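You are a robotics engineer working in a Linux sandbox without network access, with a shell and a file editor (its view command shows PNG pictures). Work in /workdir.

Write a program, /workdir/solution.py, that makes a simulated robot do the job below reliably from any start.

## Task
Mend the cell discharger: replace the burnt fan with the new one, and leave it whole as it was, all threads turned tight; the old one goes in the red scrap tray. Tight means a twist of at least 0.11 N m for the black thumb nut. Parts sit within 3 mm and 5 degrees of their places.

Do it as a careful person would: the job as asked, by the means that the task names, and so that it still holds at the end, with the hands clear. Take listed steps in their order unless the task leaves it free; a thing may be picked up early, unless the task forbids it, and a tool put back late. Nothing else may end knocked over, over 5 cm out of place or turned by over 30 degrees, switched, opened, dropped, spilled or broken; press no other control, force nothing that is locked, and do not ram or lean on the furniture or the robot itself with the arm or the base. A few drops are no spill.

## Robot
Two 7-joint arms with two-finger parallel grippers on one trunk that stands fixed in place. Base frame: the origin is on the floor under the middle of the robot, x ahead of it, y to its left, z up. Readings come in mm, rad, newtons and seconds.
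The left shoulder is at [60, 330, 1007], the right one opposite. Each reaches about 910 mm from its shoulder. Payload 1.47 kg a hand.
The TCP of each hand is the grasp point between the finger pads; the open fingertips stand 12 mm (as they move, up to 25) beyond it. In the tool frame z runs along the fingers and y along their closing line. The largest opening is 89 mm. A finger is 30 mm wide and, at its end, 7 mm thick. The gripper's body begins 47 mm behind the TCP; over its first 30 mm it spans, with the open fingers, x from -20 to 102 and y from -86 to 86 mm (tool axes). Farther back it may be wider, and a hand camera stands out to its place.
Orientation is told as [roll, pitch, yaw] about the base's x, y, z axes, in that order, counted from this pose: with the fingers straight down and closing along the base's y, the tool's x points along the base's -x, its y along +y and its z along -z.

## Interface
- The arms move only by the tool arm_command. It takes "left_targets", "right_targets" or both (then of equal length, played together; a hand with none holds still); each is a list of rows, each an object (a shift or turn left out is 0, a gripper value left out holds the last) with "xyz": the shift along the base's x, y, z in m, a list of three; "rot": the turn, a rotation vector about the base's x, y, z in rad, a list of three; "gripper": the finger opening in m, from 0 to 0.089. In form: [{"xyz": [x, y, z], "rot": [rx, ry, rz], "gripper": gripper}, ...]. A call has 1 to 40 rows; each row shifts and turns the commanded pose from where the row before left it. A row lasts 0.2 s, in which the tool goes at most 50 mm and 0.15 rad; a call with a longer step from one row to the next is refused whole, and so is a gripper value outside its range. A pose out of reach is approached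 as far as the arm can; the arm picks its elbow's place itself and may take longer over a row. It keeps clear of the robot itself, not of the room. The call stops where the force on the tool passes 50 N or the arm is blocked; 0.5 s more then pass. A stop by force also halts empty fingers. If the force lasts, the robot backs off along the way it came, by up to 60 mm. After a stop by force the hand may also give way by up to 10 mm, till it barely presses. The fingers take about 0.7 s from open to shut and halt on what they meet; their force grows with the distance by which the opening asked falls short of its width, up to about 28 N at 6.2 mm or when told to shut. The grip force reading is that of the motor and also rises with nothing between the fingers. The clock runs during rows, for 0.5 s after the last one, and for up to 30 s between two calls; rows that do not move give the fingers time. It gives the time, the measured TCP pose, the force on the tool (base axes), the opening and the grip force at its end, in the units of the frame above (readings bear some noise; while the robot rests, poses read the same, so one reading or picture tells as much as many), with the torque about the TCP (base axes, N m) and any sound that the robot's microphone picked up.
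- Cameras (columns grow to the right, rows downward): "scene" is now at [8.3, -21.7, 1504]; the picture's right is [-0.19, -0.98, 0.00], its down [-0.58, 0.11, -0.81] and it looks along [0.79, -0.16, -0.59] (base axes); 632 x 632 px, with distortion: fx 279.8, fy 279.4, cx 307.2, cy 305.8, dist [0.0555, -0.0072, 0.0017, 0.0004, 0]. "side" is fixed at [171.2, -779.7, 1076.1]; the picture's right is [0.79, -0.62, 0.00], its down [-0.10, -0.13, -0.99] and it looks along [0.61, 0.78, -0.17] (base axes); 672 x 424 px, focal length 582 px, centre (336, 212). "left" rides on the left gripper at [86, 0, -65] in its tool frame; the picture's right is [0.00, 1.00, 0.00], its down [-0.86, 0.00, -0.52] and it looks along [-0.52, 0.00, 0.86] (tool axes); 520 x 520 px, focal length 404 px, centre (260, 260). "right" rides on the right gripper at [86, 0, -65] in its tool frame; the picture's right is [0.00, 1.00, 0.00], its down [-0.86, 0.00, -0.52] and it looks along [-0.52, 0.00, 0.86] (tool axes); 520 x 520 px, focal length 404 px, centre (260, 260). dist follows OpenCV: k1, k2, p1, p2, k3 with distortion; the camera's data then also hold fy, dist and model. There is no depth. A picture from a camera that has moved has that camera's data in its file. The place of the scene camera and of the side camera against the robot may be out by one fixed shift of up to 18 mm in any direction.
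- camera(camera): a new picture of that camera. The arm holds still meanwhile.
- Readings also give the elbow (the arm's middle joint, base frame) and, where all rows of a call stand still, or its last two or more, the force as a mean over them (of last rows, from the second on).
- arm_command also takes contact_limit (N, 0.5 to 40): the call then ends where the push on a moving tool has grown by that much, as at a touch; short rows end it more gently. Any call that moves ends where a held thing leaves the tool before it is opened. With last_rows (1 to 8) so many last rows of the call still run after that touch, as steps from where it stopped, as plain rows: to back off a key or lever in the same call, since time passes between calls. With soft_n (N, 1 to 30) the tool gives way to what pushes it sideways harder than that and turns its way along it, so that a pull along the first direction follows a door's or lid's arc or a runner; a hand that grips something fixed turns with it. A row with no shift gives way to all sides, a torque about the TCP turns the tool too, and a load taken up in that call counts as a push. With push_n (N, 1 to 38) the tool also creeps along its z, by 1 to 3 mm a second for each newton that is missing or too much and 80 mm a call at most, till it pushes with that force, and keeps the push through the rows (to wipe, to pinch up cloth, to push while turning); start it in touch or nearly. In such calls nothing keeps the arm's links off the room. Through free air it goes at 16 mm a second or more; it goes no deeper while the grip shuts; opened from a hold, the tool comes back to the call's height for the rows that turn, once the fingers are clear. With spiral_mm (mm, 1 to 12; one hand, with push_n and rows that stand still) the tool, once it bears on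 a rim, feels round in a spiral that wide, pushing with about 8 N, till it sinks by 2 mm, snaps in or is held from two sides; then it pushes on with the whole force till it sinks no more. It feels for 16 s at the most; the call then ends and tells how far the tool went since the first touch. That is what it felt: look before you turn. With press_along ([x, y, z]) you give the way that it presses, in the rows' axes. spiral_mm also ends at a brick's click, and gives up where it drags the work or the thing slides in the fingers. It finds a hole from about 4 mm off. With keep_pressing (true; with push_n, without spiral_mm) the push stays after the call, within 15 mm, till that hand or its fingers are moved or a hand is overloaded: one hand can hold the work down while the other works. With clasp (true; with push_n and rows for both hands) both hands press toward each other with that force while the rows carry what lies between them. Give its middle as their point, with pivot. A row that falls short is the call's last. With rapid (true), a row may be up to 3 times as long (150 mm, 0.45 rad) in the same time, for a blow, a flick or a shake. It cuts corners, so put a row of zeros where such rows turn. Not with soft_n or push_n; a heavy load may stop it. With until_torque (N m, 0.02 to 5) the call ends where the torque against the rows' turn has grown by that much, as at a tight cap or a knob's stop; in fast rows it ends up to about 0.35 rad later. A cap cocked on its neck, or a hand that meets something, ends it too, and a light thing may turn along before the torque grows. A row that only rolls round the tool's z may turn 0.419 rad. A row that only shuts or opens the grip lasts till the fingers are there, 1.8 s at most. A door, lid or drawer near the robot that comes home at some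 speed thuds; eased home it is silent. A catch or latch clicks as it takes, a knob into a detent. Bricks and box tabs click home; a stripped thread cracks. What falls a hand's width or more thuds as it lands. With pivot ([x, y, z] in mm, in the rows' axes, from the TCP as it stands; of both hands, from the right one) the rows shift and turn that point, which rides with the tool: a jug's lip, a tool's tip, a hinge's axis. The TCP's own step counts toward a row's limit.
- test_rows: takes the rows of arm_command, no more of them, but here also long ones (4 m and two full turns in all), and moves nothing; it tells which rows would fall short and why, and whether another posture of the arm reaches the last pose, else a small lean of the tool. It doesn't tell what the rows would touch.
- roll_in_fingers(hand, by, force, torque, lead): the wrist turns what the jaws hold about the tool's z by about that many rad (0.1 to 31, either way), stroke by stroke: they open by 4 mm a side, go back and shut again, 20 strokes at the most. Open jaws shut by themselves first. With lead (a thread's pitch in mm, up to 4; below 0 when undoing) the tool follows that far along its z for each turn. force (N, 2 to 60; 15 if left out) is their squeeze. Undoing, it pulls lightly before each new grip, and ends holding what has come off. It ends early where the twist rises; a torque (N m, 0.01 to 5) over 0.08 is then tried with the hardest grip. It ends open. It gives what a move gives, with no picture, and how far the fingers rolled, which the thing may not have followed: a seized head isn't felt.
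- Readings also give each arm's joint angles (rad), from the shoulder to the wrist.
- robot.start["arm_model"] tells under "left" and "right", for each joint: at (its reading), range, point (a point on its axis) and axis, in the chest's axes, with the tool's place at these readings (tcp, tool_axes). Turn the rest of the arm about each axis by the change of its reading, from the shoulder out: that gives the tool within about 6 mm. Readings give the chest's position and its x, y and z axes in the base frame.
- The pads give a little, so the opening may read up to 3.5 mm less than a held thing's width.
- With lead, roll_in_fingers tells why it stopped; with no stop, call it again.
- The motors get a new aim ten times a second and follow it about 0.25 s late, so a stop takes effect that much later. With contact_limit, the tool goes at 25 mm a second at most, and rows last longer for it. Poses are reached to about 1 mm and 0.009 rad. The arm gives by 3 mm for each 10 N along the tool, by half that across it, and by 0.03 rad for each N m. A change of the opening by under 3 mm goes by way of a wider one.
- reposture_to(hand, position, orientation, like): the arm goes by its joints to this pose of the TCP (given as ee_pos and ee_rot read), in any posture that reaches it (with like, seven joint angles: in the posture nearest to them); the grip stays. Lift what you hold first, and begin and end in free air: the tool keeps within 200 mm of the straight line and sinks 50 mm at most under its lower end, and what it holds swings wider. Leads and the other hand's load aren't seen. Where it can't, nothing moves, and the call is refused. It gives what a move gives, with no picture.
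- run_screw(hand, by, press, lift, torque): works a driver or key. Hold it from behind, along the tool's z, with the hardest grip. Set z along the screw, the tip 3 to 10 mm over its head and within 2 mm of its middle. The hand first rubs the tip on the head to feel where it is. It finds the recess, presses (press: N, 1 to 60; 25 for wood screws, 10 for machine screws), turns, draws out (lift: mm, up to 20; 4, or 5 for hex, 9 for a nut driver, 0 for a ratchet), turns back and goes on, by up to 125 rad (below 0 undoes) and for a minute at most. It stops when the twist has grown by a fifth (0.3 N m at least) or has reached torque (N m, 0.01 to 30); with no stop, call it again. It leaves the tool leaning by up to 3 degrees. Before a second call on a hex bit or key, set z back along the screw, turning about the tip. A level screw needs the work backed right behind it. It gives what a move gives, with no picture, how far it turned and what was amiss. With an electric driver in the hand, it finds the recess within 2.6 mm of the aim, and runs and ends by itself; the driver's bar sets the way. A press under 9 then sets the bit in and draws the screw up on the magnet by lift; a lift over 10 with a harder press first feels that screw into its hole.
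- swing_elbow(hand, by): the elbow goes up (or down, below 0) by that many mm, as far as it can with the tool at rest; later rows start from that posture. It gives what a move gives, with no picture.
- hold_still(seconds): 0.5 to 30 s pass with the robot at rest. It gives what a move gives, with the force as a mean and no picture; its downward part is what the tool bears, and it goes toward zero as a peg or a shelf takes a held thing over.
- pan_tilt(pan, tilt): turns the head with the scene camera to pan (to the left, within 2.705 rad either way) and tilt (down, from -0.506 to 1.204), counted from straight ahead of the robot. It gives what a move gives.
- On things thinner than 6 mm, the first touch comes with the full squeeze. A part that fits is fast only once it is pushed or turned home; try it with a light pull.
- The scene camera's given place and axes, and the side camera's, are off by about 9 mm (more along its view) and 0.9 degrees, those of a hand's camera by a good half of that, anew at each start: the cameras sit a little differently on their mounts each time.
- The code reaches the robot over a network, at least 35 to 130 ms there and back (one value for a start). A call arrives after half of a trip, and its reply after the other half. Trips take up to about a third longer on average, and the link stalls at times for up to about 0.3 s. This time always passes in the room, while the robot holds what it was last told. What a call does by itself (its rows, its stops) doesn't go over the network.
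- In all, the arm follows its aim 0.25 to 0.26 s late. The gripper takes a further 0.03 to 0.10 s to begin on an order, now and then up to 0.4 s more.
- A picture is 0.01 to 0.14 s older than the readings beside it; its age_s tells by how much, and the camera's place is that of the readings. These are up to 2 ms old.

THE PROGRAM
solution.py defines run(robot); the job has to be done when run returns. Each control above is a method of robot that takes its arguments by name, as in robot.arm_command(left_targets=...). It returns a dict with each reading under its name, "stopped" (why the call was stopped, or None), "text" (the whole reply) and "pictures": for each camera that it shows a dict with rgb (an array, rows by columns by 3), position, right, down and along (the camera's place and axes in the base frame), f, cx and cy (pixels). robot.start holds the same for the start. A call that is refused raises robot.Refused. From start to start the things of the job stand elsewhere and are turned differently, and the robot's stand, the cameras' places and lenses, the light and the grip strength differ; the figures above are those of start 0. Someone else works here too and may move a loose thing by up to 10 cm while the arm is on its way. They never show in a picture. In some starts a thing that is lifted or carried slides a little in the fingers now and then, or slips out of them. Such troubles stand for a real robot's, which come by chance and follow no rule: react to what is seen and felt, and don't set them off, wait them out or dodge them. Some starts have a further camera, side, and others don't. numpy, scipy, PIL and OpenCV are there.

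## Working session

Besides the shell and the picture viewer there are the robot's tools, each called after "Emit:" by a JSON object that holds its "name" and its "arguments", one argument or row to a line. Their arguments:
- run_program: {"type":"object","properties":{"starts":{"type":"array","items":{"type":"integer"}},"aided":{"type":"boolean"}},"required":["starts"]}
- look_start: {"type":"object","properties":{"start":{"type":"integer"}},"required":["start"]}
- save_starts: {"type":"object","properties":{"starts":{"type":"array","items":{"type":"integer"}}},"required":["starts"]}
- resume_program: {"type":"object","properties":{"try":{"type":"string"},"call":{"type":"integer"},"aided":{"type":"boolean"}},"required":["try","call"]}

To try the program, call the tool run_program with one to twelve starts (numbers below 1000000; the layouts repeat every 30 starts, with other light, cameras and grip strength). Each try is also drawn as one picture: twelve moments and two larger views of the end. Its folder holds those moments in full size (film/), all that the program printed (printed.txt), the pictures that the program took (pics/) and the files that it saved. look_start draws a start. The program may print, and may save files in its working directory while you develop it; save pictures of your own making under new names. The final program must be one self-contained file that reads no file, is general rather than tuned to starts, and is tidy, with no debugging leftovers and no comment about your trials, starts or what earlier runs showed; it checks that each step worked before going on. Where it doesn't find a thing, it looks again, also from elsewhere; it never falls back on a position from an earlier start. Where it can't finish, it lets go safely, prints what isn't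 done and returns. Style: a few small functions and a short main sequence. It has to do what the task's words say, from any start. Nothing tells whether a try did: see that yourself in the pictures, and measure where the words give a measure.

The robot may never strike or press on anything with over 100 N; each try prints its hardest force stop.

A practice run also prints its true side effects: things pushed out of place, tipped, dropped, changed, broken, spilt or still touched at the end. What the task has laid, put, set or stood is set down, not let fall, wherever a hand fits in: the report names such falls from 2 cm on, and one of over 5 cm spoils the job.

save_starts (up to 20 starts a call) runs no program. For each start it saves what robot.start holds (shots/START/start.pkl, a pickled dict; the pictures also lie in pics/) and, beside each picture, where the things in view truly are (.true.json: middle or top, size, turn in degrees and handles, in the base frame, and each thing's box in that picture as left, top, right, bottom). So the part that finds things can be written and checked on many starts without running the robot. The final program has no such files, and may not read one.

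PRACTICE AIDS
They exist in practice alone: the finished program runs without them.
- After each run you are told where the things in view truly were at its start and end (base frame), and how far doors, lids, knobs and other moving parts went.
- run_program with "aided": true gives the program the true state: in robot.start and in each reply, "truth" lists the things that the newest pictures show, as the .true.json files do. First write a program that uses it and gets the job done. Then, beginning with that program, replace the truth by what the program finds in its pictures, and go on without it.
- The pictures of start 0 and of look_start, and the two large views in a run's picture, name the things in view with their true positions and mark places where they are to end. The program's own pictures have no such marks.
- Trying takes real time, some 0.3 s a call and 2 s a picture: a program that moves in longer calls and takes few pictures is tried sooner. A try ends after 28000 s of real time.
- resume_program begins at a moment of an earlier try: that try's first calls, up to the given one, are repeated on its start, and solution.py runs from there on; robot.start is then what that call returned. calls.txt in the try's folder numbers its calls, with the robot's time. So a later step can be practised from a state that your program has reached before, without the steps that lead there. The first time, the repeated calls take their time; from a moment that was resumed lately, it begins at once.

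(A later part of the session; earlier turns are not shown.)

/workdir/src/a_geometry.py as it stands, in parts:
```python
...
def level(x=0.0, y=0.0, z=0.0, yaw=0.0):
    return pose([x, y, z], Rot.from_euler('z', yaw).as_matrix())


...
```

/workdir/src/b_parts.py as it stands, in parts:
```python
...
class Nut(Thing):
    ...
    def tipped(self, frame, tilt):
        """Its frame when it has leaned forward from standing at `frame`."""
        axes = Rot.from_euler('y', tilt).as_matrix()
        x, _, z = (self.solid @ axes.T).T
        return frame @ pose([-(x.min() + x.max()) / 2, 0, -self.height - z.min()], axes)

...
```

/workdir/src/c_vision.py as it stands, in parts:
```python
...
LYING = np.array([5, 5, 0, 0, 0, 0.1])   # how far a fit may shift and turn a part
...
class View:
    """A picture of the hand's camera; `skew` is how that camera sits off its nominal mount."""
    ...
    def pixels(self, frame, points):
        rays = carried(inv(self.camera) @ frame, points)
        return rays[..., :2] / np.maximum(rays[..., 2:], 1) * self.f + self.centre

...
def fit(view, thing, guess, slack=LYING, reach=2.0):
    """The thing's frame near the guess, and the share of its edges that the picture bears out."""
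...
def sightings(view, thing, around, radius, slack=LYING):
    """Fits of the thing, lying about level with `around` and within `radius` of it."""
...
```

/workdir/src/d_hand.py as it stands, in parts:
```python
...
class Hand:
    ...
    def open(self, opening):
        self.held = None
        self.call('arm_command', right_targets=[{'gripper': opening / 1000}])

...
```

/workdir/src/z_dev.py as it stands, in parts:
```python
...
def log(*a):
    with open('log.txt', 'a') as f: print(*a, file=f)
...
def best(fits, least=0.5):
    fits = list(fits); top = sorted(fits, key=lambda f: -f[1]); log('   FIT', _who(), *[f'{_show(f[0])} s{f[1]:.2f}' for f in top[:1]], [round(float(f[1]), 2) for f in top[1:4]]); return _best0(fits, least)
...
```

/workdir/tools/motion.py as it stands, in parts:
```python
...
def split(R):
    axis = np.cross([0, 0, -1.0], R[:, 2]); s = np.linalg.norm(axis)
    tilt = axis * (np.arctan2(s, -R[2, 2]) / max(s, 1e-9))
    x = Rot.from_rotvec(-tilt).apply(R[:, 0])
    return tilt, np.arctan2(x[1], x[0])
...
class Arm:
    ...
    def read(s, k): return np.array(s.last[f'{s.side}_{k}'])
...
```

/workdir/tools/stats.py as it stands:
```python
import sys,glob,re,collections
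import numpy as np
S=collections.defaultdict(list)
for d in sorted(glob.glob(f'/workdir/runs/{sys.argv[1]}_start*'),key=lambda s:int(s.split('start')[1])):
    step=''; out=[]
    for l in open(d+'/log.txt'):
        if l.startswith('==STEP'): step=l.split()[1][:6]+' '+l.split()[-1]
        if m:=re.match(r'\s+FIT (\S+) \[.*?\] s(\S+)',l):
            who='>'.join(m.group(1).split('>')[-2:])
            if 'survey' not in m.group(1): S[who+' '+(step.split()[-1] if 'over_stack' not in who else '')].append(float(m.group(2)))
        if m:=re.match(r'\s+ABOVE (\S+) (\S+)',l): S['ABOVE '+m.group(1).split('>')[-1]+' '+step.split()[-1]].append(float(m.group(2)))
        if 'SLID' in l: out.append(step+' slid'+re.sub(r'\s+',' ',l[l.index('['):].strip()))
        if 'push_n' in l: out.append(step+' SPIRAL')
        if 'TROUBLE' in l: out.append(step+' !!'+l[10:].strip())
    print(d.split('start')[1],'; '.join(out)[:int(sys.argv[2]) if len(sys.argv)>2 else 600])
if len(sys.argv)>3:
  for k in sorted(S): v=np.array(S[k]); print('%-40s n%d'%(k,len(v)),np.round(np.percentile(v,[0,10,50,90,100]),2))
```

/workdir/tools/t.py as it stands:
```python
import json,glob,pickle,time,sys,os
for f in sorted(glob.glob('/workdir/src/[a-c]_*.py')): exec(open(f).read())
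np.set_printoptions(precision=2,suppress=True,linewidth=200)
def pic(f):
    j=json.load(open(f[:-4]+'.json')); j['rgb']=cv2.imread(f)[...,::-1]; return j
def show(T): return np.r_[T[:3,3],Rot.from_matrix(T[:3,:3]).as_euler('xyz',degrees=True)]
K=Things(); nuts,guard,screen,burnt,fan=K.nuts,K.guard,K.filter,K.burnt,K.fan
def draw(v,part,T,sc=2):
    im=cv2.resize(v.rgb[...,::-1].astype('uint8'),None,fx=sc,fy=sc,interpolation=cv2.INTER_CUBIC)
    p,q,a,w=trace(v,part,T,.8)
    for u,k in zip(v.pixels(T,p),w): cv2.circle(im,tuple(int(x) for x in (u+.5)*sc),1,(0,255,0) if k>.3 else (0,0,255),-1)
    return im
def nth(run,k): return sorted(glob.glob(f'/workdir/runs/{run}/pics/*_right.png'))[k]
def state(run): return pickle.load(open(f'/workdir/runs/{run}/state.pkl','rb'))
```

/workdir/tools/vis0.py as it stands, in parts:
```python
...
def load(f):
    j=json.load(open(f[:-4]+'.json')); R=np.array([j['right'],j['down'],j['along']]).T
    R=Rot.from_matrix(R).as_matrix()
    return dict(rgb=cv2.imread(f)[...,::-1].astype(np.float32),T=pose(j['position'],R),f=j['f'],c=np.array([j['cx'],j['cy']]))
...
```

```bash
cd /workdir && f(){ sed -n '/DROPPED/,$p' runs/$1/log.txt | grep -E "DROPPED|TROUBLE|seen|SLID|ABOVE|stopped|reach|open |shut_on|STEP|home" | sed 's/F \[[^]]*\] //; s/ t [0-9.]*//; s/   FIT [a-z_>]*>/FIT /; s/  */ /g' | cut -c1-230 | head -$2; }; f 017_start3 125
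```

```text
DROPPED 1.35 0 14 [([558.0, -213.0, 749.0], 90)]
==STEP <lambda> thumb nut
FIT seen [ 550.17 -212.63 749.81 -175.92 90. 0. ] s0.83 [0.55, 0.51, 0.51]
#66 take>pick_up>lift>shut_on [550.0, -211.9, 771.4] [-0.002, 0.799, 3.07] o 18.4 j 2.302 0.773
#74 take>park>set_down>move contact_limit=3 [653.8, -270.0, 768.4] [0.007, -0.102, 1.855] o 18.4 j 2.344 0.881 stopped in row 8 (right hand): touch
 ABOVE take>park>set_down 0.5
#75 take>park>set_down>open [653.7, -270.0, 768.3] [0.009, -0.102, 1.855] o 29.8 j 2.344 0.881
FIT seen [ 647.98 -251.54 753.78 0. 48.7 102.35] s0.89 [0.79, 0.68, 0.64]
#88 take>pick_up>lift>shut_on [650.1, -261.4, 771.6] [0.007, 0.551, -1.349] o 18.6 j 1.105 -1.552
!!TROUBLE the thumb nut left the fingers
#91 go>travel>rise>move [649.6, -260.6, 899.2] [0.012, 0.551, -1.347] o 0.0 j 1.251 -1.497 stopped in row 8 (right hand): the held thing left the tool; the commanded pose is now the measured one
#93 rest>home [559.7, -249.9, 1000.4] [0.0, 0.0, 3.138] o 0.0 j 0.005 0.164
FIT seen [ 660.27 -325.18 754.03 0. 0. 105.43] s0.79 [0.61, 0.58, 0.54]
#106 take>pick_up>lift>shut_on [661.8, -324.7, 766.2] [0.0, 0.054, 3.062] o 18.4 j -0.077 0.049
#112 open [568.4, -21.2, 769.9] [-0.005, 1.351, 2.857] o 39.4 j -0.321 2.8
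DROPPED 1.35 -0.8 14 [([554.0, -12.0, 749.0], 50)]
==STEP <lambda> thumb nut
FIT seen [548.54 -11.45 753.78 0. 48.7 175.48] s0.88 [0.85, 0.66, 0.66]
#127 take>pick_up>lift>shut_on [545.3, -10.6, 767.6] [-0.003, -0.007, -0.082] o 18.4 j -0.321 -2.649
 SLID thumb nut [ 0.42 -0.14 5.44 -2.6 2.22 -0.04]
#135 take>park>set_down>move contact_limit=3 [673.5, -270.2, 768.2] [-0.043, 0.88, -2.639] o 18.4 j -0.414 -2.307 stopped in row 3 (right hand): touch
 ABOVE take>park>set_down 6.7
#136 take>park>set_down>open [673.5, -270.2, 768.2] [-0.043, 0.88, -2.639] o 29.4 j -0.414 -2.307
FIT seen [ 679.81 -265.51 754.03 0. 0. 29.6 ] s0.97 [0.55, 0.55, 0.52]
#151 take>pick_up>lift>shut_on [680.2, -265.1, 768.3] [0.003, 0.002, 3.059] o 19.7 j -0.463 -0.056
#157 open [561.9, -211.7, 770.4] [0.005, 1.105, -2.908] o 39.6 j 0.508 -0.447
DROPPED 1.1 0.0 10 [([582.0, -200.0, 749.0], 50)]
==STEP <lambda> thumb nut
FIT seen [ 576.94 -200.71 753.78 0. 48.7 -170.62] s0.85 [0.66, 0.55, 0.54]
#172 take>pick_up>lift>shut_on [573.7, -201.7, 770.4] [0.003, 0.805, -2.976] o 18.3 j 0.475 2.594
#176 set_down>go>travel>move [634.6, -253.0, 901.0] [-0.072, -0.168, 0.793] o 18.3 j 1.82 -3.061 right hand out of reach, approached as far as the arm can: row 33 (row 33: joint 7 at its end (1 is at the shoulder); short by 2.0 mm
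#177 set_down>go>travel>move [634.6, -252.3, 900.6] [-0.07, -0.166, 0.793] o 18.3 j 1.819 -3.061 right hand out of reach, approached as far as the arm can: row 1 (row 1: joint 7 at its end (1 is at the shoulder); short by 2.0 mm a
!!TROUBLE the arm fell short
#179 rest>home [560.1, -250.3, 1000.4] [0.003, 0.004, -3.142] o 18.3 j 0.045 0.166
#184 park>set_down>move contact_limit=3 [652.0, -267.9, 768.0] [-0.009, -0.049, 1.873] o 18.3 j -0.113 1.248 stopped in row 7 (right hand): touch
 ABOVE park>set_down 0.7
#185 park>set_down>open [651.9, -267.9, 767.9] [-0.009, -0.047, 1.873] o 29.6 j -0.113 1.248
FIT seen [ 648.96 -258.75 754.03 0. 0. -73.2 ] s0.84 [0.67, 0.58, 0.55]
#202 take>pick_up>lift>shut_on [648.6, -258.8, 767.9] [0.0, 0.002, 3.065] o 20.2 j -0.044 0.175
#208 open [577.2, -205.6, 868.4] [0.0, -0.002, -2.904] o 39.8 j 0.03 0.007 heard: thud
DROPPED 0 0 100 [([572.0, -244.0, 749.0], 90)]
==STEP <lambda> thumb nut
FIT seen [ 572.45 -237.24 749.81 -77.99 90. 0. ] s0.64 [0.55, 0.49, 0.46]
#220 take>pick_up>lift>shut_on [572.1, -236.4, 767.8] [0.002, 0.005, -1.745] o 18.3 j -0.056 -1.253
#228 take>park>set_down>move contact_limit=3 [669.8, -271.0, 767.6] [0.019, 0.903, -2.6] o 18.3 j 0.101 -2.627 stopped in row 7 (right hand): touch
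 ABOVE take>park>set_down 0.8
#229 take>park>set_down>open [669.8, -271.0, 767.5] [0.019, 0.903, -2.6] o 29.8 j 0.101 -2.627
FIT seen [ 685.79 -264.14 753.78 -0. 48.7 23.11] s0.92 [0.64, 0.61, 0.54]
#242 take>pick_up>lift>shut_on [690.0, -263.0, 767.8] [-0.002, 0.002, -2.791] o 18.9 j -0.028 -0.264
 SLID thumb nut [-1.09 0.55 4.92 -2.33 1.41 -0.03]
#249 take>park>set_down>move contact_limit=4 [673.2, -271.5, 768.8] [-0.07, 0.873, -2.671] o 18.9 j 0.539 -2.676 stopped in row 10 (right hand): touch
 ABOVE take>park>set_down 8.0
#250 take>park>set_down>open [672.2, -271.2, 768.6] [-0.07, 0.873, -2.671] o 29.4 j 0.539 -2.677
FIT seen [ 678.62 -266.08 754.03 0. 0. 30.01] s0.93 [0.6, 0.51, 0.51]
#265 take>pick_up>lift>shut_on [679.1, -265.5, 768.0] [-0.002, -0.001, 3.059] o 19.6 j 0.236 0.312
#271 open [572.5, -208.8, 868.2] [-0.002, 0.398, -2.91] o 39.5 j 0.391 0.12 heard: thud
DROPPED 0.4 0 100 [([606.0, -172.0, 747.0], 0)]
==STEP <lambda> thumb nut
FIT seen [ 605.7 -172.21 754.03 0. 0. 13.38] s0.72 [0.6, 0.49, 0.49]
#283 take>pick_up>lift>shut_on [598.1, -170.5, 776.7] [0.007, 0.817, 3.061] o 20.1 j 2.302 0.819
 SLID thumb nut [ 0.01 0. -1.98 0. 0. -0. ]
#291 take>park>set_down>move contact_limit=3 [672.2, -269.9, 776.6] [0.0, 0.798, -2.625] o 20.1 j 2.22 1.056 stopped in row 7 (right hand): touch
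 ABOVE take>park>set_down 3.3
#292 take>park>set_down>open [672.2, -269.6, 776.5] [0.0, 0.798, -2.625] o 29.6 j 2.222 1.056
FIT seen [ 678.42 -265.87 754.03 0. 0. 29.92] s0.88 [0.61, 0.6, 0.54]
#297 close_in>go>travel>move [647.1, -269.3, 904.4] [-0.018, 0.146, 3.114] o 33.2 j 1.805 2.901 right hand out of reach, approached as far as the arm can: row 5 (row 5: the arm is stretched; short by 13.0 mm and 0.07 rad)
!!TROUBLE the arm fell short
#299 rest>home [559.9, -249.9, 1000.0] [0.002, -0.002, -3.142] o 33.2 j 0.038 0.162
FIT seen [ 678.56 -265.91 754.03 0. 0. -4.59] s0.91 [0.64, 0.52, 0.47]
#312 take>pick_up>lift>shut_on [678.8, -266.1, 767.8] [0.0, 0.004, 3.058] o 19.4 j -0.038 0.168
#318 open [566.1, -208.4, 826.5] [0.0, 0.799, -2.908] o 40.0 j 0.3 -0.188
DROPPED 0.8 0 60 [([621.0, -114.0, 749.0], 90)]
==STEP <lambda> thumb nut
FIT seen [ 617.98 -122.53 753.78 0. 48.7 -96.15] s0.48 [0.46, 0.46, 0.44]
FIT seen [ 669.69 -116.56 870.03 0. 0. -89.61] s0.82 [0.74, 0.68, 0.67]
FIT seen [ 666.6 -116.66 870.03 0. 0. -89.61] s0.47 [0.42, 0.42, 0.41]
FIT seen [ 616.47 -108.52 749.81 -125.55 90. 0. ] s0.85 [0.63, 0.62, 0.58]
FIT seen [ 626.28 -117.24 753.78 -0. 48.7 -3.42] s0.46 [0.4, 0.39, 0.38]
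FIT seen [ 715.51 -211.56 795.81 -142.14 90. 0. ] s0.41 [0.39, 0.39, 0.38]
FIT seen [ 703.6 -206.02 800.03 0. 0. 142.14] s0.35 [0.31, 0.3, 0.3]
FIT seen [ 668.47 -120.21 870.03 0. 0. -115.04] s0.93 [0.83, 0.68, 0.65]
FIT seen [ 666.36 -116.82 870.03 0. 0. -115.04] s0.49 [0.41, 0.41, 0.39]
FIT seen [ 739.99 158.83 754.03 0. 0. -114.67] s0.57 [0.55, 0.48, 0.48]
FIT seen [ 739.01 154.46 754.03 0. 0. -114.67] s0.43 [0.37, 0.33, 0.32]
FIT seen [ 557.06 -537.9 754.03 0. 0. -114.73] s0.43 [0.36, 0.36, 0.36]
FIT seen [ 566.14 -522.86 862.03 0. 0. -114.73] s0.12 [0.1, 0.09, 0.06]
!!TROUBLE the thumb nut is not to be seen
#347 rest>home [560.2, -249.9, 1000.4] [-0.002, 0.004, 3.138] o 87.6 j 0.108 0.171
FIT seen [ 616.53 -108.67 749.81 -126.24 90. 0. ] s0.52 [0.48, 0.46, 0.44]
FIT seen [ 669.83 -116.35 870.03 0. 0. -90.01] s0.82 [0.71, 0.7, 0.66]
FIT seen [ 667.01 -116.51 870.03 0. 0. -90.01] s0.59 [0.42, 0.42, 0.38]
#360 take>pick_up>lift>shut_on [666.5, -115.5, 883.5] [-0.011, 0.002, 3.063] o 20.0 j 0.199 0.485
#364 open [577.4, -207.2, 910.8] [-0.003, 0.002, -2.907] o 39.7 j 0.244 0.049
DROPPED 0 0 140 [([576.0, -126.0, 749.0], 90)]
==STEP screw_on thumb nut
FIT seen [ 563.4 -214.83 870.03 0. 0. 13.35] s0.54 [0.47, 0.42, 0.38]
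FIT seen [ 561.43 -215.21 870.03 0. 0. -89.78] s0.84 [0.66, 0.66, 0.58]
FIT seen [ 563.82 -214.6 870.03 0. 0. -89.78] s0.44 [0.37, 0.33, 0.32]
FIT seen [738.66 154.77 754.03 0. 0. -89.7 ] s0.53 [0.52, 0.5, 0.49]
FIT seen [739.18 154.66 754.03 0. 0. -89.7 ] s0.49 [0.38, 0.37, 0.35]
FIT seen [ 823.44 -350.43 754.03 0. 0. -89.88] s0.34 [0.32, 0.31, 0.3]
FIT seen [ 561.72 -214.65 870.03 0. 0. -115.19] s0.82 [0.72, 0.57, 0.54]
FIT seen [ 563.75 -214.9 870.03 0. 0. -115.19] s0.43 [0.38, 0.36, 0.32]
FIT seen [ 549.46 -104.83 754.03 0. 0. -115.06] s0.51 [0.51, 0.49, 0.49]
FIT seen [ 523.25 -104.33 754.03 0. 0. -115.06] s0.44 [0.43, 0.4, 0.36]
FIT seen [ 707.88 -481.03 857.81 -89.76 90. 0. ] s0.45 [0.43, 0.41, 0.41]
FIT seen [ 733.44 -489.09 754.03 0. 0. 89.76] s0.24 [0.18, 0.16, 0.15]
!!TROUBLE the thumb nut is not to be seen
#391 rest>home [560.1, -250.3, 1000.5] [0.0, 0.0, 3.136] o 87.9 j -0.002 0.162
FIT seen [ 563.33 -214.87 870.03 0. 0. 13.35] s0.57 [0.43, 0.36, 0.3]
#401 take>pick_up>lift>shut_on [564.6, -216.5, 888.3] [-0.107, -0.037, 3.066] o 19.0 j 0.075 0.188
FIT seen [564.09 -41.22 787.03 0. 0. 31.93] s0.38 [0.2, 0.16, 0.16]
FIT seen [ 617.63 -77.27 787.03 0. 0. -171.22] s0.58 [0.56, 0.28, 0.25]
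FIT seen []
FIT seen [ 708.55 175.48 787.03 0. 0. -172.61] s0.62 [0.61, 0.58, 0.2]
FIT seen [ 695.34 178.11 787.03 0. 0. -174.36] s0.39 [0.31]
FIT seen [ 826.48 -417.54 787.03 0. 0. 176.57] s0.41 [0.34, 0.33, 0.33]
FIT seen [ 826.9 -417.77 787.03 0. 0. -178.29] s0.34 []
FIT seen [ 508.25 -259.73 787.03 0. 0. 155.43] s0.59 [0.58, 0.42, 0.39]
FIT seen [ 513.9 -284.72 787.03 0. 0. 90.13] s0.25 [0.25, 0.25, 0.25]
FIT seen [ 493.11 -38.23 787.03 0. 0. -123.86] s0.55 [0.33, 0.23, 0.23]
!!TROUBLE the thumb nut left the fingers
#427 look_from>go>travel>move [585.4, -9.2, 1032.0] [-0.286, 0.473, 2.569] o 0.0 j 0.604 1.506 stopped in row 1 (right hand): the held thing left the tool; the commanded pose is now the measured one
#429 rest>home [559.7, -249.7, 999.9] [-0.002, 0.003, 3.141] o 0.0 j 0.017 0.161
FIT seen [ 563.26 -122.12 749.81 -135.43 90. 0. ] s0.89 [0.85, 0.6, 0.45]
```

```bash
cd /workdir && for r in 013 014 015; do python tools/stats.py $r 330 | sed 's/slid\[[^]]*\]/slid/g'; done; f(){ sed -n '/DROPPED/,$p' runs/$1/log.txt | grep -E "DROPPED|TROUBLE|SLID|ABOVE|stopped|reach|shut_on|STEP" | sed 's/F \[[^]]*\] //; s/ t [0-9.]*//; s/   FIT [a-z_>]*>/FIT /; s/  */ /g' | cut -c1-200 | head -$2; }; f 017_start8 70
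```

```text
0 
2 
3 
5 
10 
14 
18 
20 
24 
27 
28 
29 
0 take_o nut slid; scrap fan !!the tray is out of reach; scrap fan !!the tray is out of reach; scrap fan !!the tray is out of reach; scrap fan !!the tray is out of reach; scrap fan !!the tray is out of reach; park fan !!the burnt fan left the fingers
2 take_o nut slid; take_o nut slid; put_on filter slid; put_on guard SPIRAL; screw_ nut slid; screw_ nut !!the nut is not screwed down tight; screw_ nut !!the arm fell short: out of reach; scre
28 take_o nut slid; take_o filter !!the dust filter left the fingers; take_o filter slid; scrap fan !!the tray is out of reach; scrap fan !!the tray is out of reach; scrap fan !!the tray is out of reach; scrap fan !!the tray is out of reach; scrap fan !!the tray is out
29 take_o nut slid; take_o nut slid; scrap fan !!the tray is out of reach; scrap fan !!the tray is out of reach; scrap fan !!the tray is out of reach; scrap fan !!the tray is out of reach; scrap fan !!the tray is out of reach
0 take_o nut slid; take_o nut slid; put_on guard SPIRAL
1 take_o nut slid; take_o nut slid; put_on guard SPIRAL; screw_ nut SPIRAL; screw_ nut slid; screw_ nut SPIRAL
3 survey survey !!the guard shows in too few pictures; survey survey !!the guard shows in too few pictures; survey survey !!the guard shows in too few pictures; survey survey !!the guard shows in too few pictures; survey survey !!the guard shows in too few pictures; survey survey !!the guard shows in too few pictures
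4 take_o nut slid; put_on fan SPIRAL; put_on filter SPIRAL
5 take_o nut slid; take_o nut slid; put_on fan SPIRAL; put_on filter SPIRAL; put_on guard SPIRAL; screw_ nut !!the thumb nut is no longer there; screw_ nut !!the thumb nut left the fingers; screw_ nut !!the thumb nut is no longer there; screw_ nut !!the thumb nut is not to be seen;
6 take_o nut slid; scrap fan slid; screw_ nut !!the nut is not screwed down tight; screw_ nut slid; screw_ nut SPIRAL
7 take_o nut slid; take_o nut slid; put_on filter slid; put_on guard SPIRAL; screw_ nut slid; screw_ nut SPIRAL; screw_ nut slid
8 survey survey !!the guard shows in too few pictures; survey survey !!the guard shows in too few pictures; survey survey !!the guard shows in too few pictures; survey survey !!the guard shows in too few pictures; survey survey !!the guard shows in too few pictures; survey survey !!the guard shows in too few pictures
9 take_o nut slid; take_o nut slid; take_o filter slid; put_on fan SPIRAL; put_on filter SPIRAL
10 take_o nut slid; take_o nut slid; put_on fan SPIRAL
28 take_o nut slid; put_on fan !!the new fan is no longer there; put_on fan slid; screw_ nut SPIRAL; screw_ nut !!the thumb nut left the fingers; screw_ nut SPIRAL
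29 take_o nut slid; screw_ nut !!the thumb nut is no longer there
DROPPED 1.35 0 14 [([555.0, -184.0, 747.0], 180)]
==STEP <lambda> thumb nut
#55 pick_up>lift>close_in>move contact_limit=4 [554.6, -184.5, 765.3] [0.005, 0.04, 2.857] o 33.9 j 0.082 0.663 stopped in row 9 (right hand): touch
 ABOVE take>pick_up>lift>close_in 0.4
#57 take>pick_up>lift>shut_on [554.6, -184.2, 765.8] [0.004, 0.04, 2.857] o 20.0 j 0.082 0.661
DROPPED 1.35 -0.8 14 [([531.0, 15.0, 749.0], 90)]
==STEP <lambda> thumb nut
#76 take>pick_up>lift>shut_on [522.7, 16.3, 768.3] [0.003, 0.002, -0.112] o 18.9 j 0.019 -2.381
 SLID thumb nut [ 0.65 0.32 -0.43 -2.44 0.55 0.55]
#84 take>park>set_down>move contact_limit=3 [627.2, -234.4, 767.8] [-0.028, 0.904, -2.882] o 18.9 j 0.953 -1.004 stopped in row 9 (right hand): touch
 ABOVE take>park>set_down -0.5
#100 take>pick_up>lift>shut_on [647.0, -229.4, 767.4] [0.0, 0.002, -3.002] o 19.3 j 2.311 -0.424
#108 take>park>set_down>move contact_limit=3 [630.7, -233.7, 769.7] [-0.23, 0.829, -3.133] o 18.8 j 2.429 -2.075 stopped in row 6 (right hand): touch
 ABOVE take>park>set_down 3.5
#124 take>pick_up>lift>shut_on [636.8, -228.2, 767.6] [0.004, -0.007, 2.857] o 20.1 j 2.093 -0.099
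DROPPED 1.1 0.0 10 [([571.0, -178.0, 749.0], 90)]
==STEP <lambda> thumb nut
#143 take>pick_up>lift>shut_on [564.5, -180.1, 770.5] [0.005, 0.801, -2.843] o 18.3 j 2.021 -1.812
 SLID thumb nut [-4.96 -1.73 0.04 0.43 -1.3 4.08]
#151 take>park>set_down>move contact_limit=3 [656.8, -248.1, 767.6] [-0.05, -0.122, 1.616] o 18.3 j 2.033 0.979 stopped in row 9 (right hand): touch
 ABOVE take>park>set_down -2.8
#167 take>pick_up>lift>shut_on [657.4, -237.7, 772.2] [-0.005, 0.548, -1.63] o 18.7 j 2.416 -2.227
#175 take>park>set_down>move contact_limit=3 [626.4, -235.0, 769.5] [-0.012, 0.897, -2.852] o 18.7 j 2.274 -2.215 stopped in row 8 (right hand): touch
 ABOVE take>park>set_down 0.1
!!TROUBLE the thumb nut is no longer there
#203 take>pick_up>lift>shut_on [692.6, -256.2, 768.0] [-0.002, -0.002, 2.857] o 19.8 j -0.028 0.382
DROPPED 0 0 100 [([263.0, 634.0, 10.0], 89)]
==STEP <lambda> thumb nut
!!TROUBLE the thumb nut is not to be seen
!!TROUBLE the thumb nut is not to be seen
!!TROUBLE the thumb nut is not to be seen
!!TROUBLE the thumb nut is not to be seen
!!TROUBLE the thumb nut is not to be seen
!!TROUBLE the thumb nut is not to be seen
==STEP screw_on thumb nut
#383 take>pick_up>lift>shut_on [670.0, -86.3, 884.5] [-0.004, -0.004, 2.859] o 19.8 j 0.436 0.82
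!!TROUBLE the thumb nut left the fingers
#385 take>pick_up>lift>move [671.5, -86.4, 903.8] [-0.009, 0.007, 2.857] o 0.1 j 0.436 0.819 stopped in row 7 (right hand): the held thing left the tool; the commanded pose is now the measured one
!!TROUBLE the thumb nut is not to be seen
!!TROUBLE the thumb nut is not to be seen
!!TROUBLE the thumb nut is not to be seen
!!TROUBLE the thumb nut is not to be seen
!!TROUBLE the thumb nut is not to be seen
==STEP rest
```

```bash
cd /workdir && sed -n '/DROPPED/,$p' runs/017_start8/log.txt | grep -E "PIC|FIT" | head -14 | cut -c1-150; cat > /tmp/m1.py <<'EOF'
exec(open('tools/t.py').read())
import re
run='017_start8'; s=state(run); nut=nuts[0]
L=open(f'runs/{run}/log.txt').read().split('DROPPED')[1]
ks=[int(k) for k in re.findall(r'PIC(\d+)',L)]; ks=[ks[0],ks[1],ks[-1]]
f=level(555,-184,754); ims=[]
for k in ks:
    v=View(pic(nth(run,k)),s['skew'])
    up=best(sightings(v,nut,f,15),0)
    g=level(*up[:2,3],754); R=[fit(v,nut,g,LYING,4),fit(v,nut,nut.tipped(g,np.pi),LYING,4)]
    print(k,[(show(a),round(b,2)) for a,b in R])
    for a,b in R:
        u=(v.pixels(a,[0,0,-7])*5).astype(int); ims.append((255*(draw(v,nut,a,5)[u[1]-240:u[1]+240,u[0]-240:u[0]+240]/255)**.5).astype('uint8'))
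cv2.imwrite('v/a.png',np.vstack([np.hstack(ims[::2]),np.hstack(ims[1::2])]))
EOF
python /tmp/m1.py; python - <<'EOF'
import pickle,glob
s=pickle.load(open(sorted(glob.glob('/workdir/shots/*/start.pkl'))[0],'rb'))
print([j['range'] for j in s['arm_model']['right']['joints']] if 'joints' in s['arm_model']['right'] else s['arm_model']['right'])
EOF
```

```text
#46 find>search>look_down_on>look_from PIC16 [ 464.9  -213.05  917.9 ]
   FIT pick_up>find>search>seen [ 553.64 -184.87  754.38    0.      0.     15.79] s0.85 [0.54, 0.52, 0.49]
#49 take>pick_up>lift>close_in PIC17 [ 554.52 -184.22  791.57]
   FIT pick_up>lift>close_in>refit [ 555.33 -184.33  751.38   -0.6    -2.42  -16.29] s0.51 [0.5]
#50 pick_up>lift>close_in>settle PIC18 [ 554.64 -184.21  791.75]
#52 pick_up>lift>close_in>settle PIC19 [ 553.86 -184.69  783.48]
#54 pick_up>lift>close_in>settle PIC20 [ 554.96 -184.67  781.39]
#56 pick_up>lift>close_in>settle PIC21 [ 554.46 -184.23  765.3 ]
#58 take>pick_up>lift PIC22 [ 554.46 -184.01  765.84]
   FIT take>pick_up>lift [ 555.42 -184.41  751.38   -0.6    -2.42  -16.29] s0.32 []
#67 find>search>look_down_on>look_from PIC23 [469.14 -50.92 918.39]
   FIT pick_up>find>search>seen [ 523.91   15.97  750.15 -170.81   90.      0.  ] s0.64 [0.55, 0.52, 0.52]
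#70 take>pick_up>lift>close_in PIC24 [521.7   14.77 790.53]
   FIT pick_up>lift>close_in>refit [ 523.17   16.05  750.15 -173.36   90.      0.  ] s0.71 [0.53]
16 [(array([ 553.72, -184.81,  754.  ,    0.  ,    0.  ,    0.  ]), np.float64(0.87)), (array([ 554.63, -184.49,  740.  ,  180.  ,    0.  ,  179.2 ]), np.float64(0.71))]
17 [(array([ 557.83, -185.15,  754.  ,    0.  ,    0.  ,    0.  ]), np.float64(0.46)), (array([ 557.93, -185.25,  740.  ,  180.  ,    0.  ,  179.88]), np.float64(0.29))]
22 [(array([ 558.42, -185.41,  754.  ,    0.  ,    0.  ,    0.  ]), np.float64(0.29)), (array([ 554.31, -184.14,  740.  , -180.  ,    0.  , -179.68]), np.float64(0.49))]
{'at': [1.02556, -0.43546, -0.36477, 2.06979, -0.15167, 1.48283, -2.43578], 'range': [[-3.05433, 3.05433], [-2.02458, 2.05949], [-3.05433, 3.05433], [-0.05236, 3.15905], [-3.05433, 3.05433], [-1.65806, 3.10669], [-3.05433, 3.05433]], 'point': [[60.0, -330.0, 0.0], [60.0, -330.0, 0.0], [-4.1, -435.7, 265.7], [35.0, -407.3, 286.4], [307.4, -190.6, 332.6], [307.4, -190.6, 332.6], [365.2, -141.3, 235.6]], 'axis': [[0.0, 0.0, 1.0], [-0.855, 0.5186, 0.0], [-0.2187, -0.3606, 0.9067], [-0.6311, 0.761, 0.1504], [0.7582, 0.6461, -0.0879], [-0.6486, 0.7611, 0.0], [0.0, -0.0001, -1.0]], 'slides': [False, False, False, False, False, False, False], 'tcp': [365.2, -141.3, 85.8], 'tool_axes': [[-1.0, 0.0, 0.0], [0.0, 1.0, -0.0001], [0.0, -0.0001, -1.0]]}
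```

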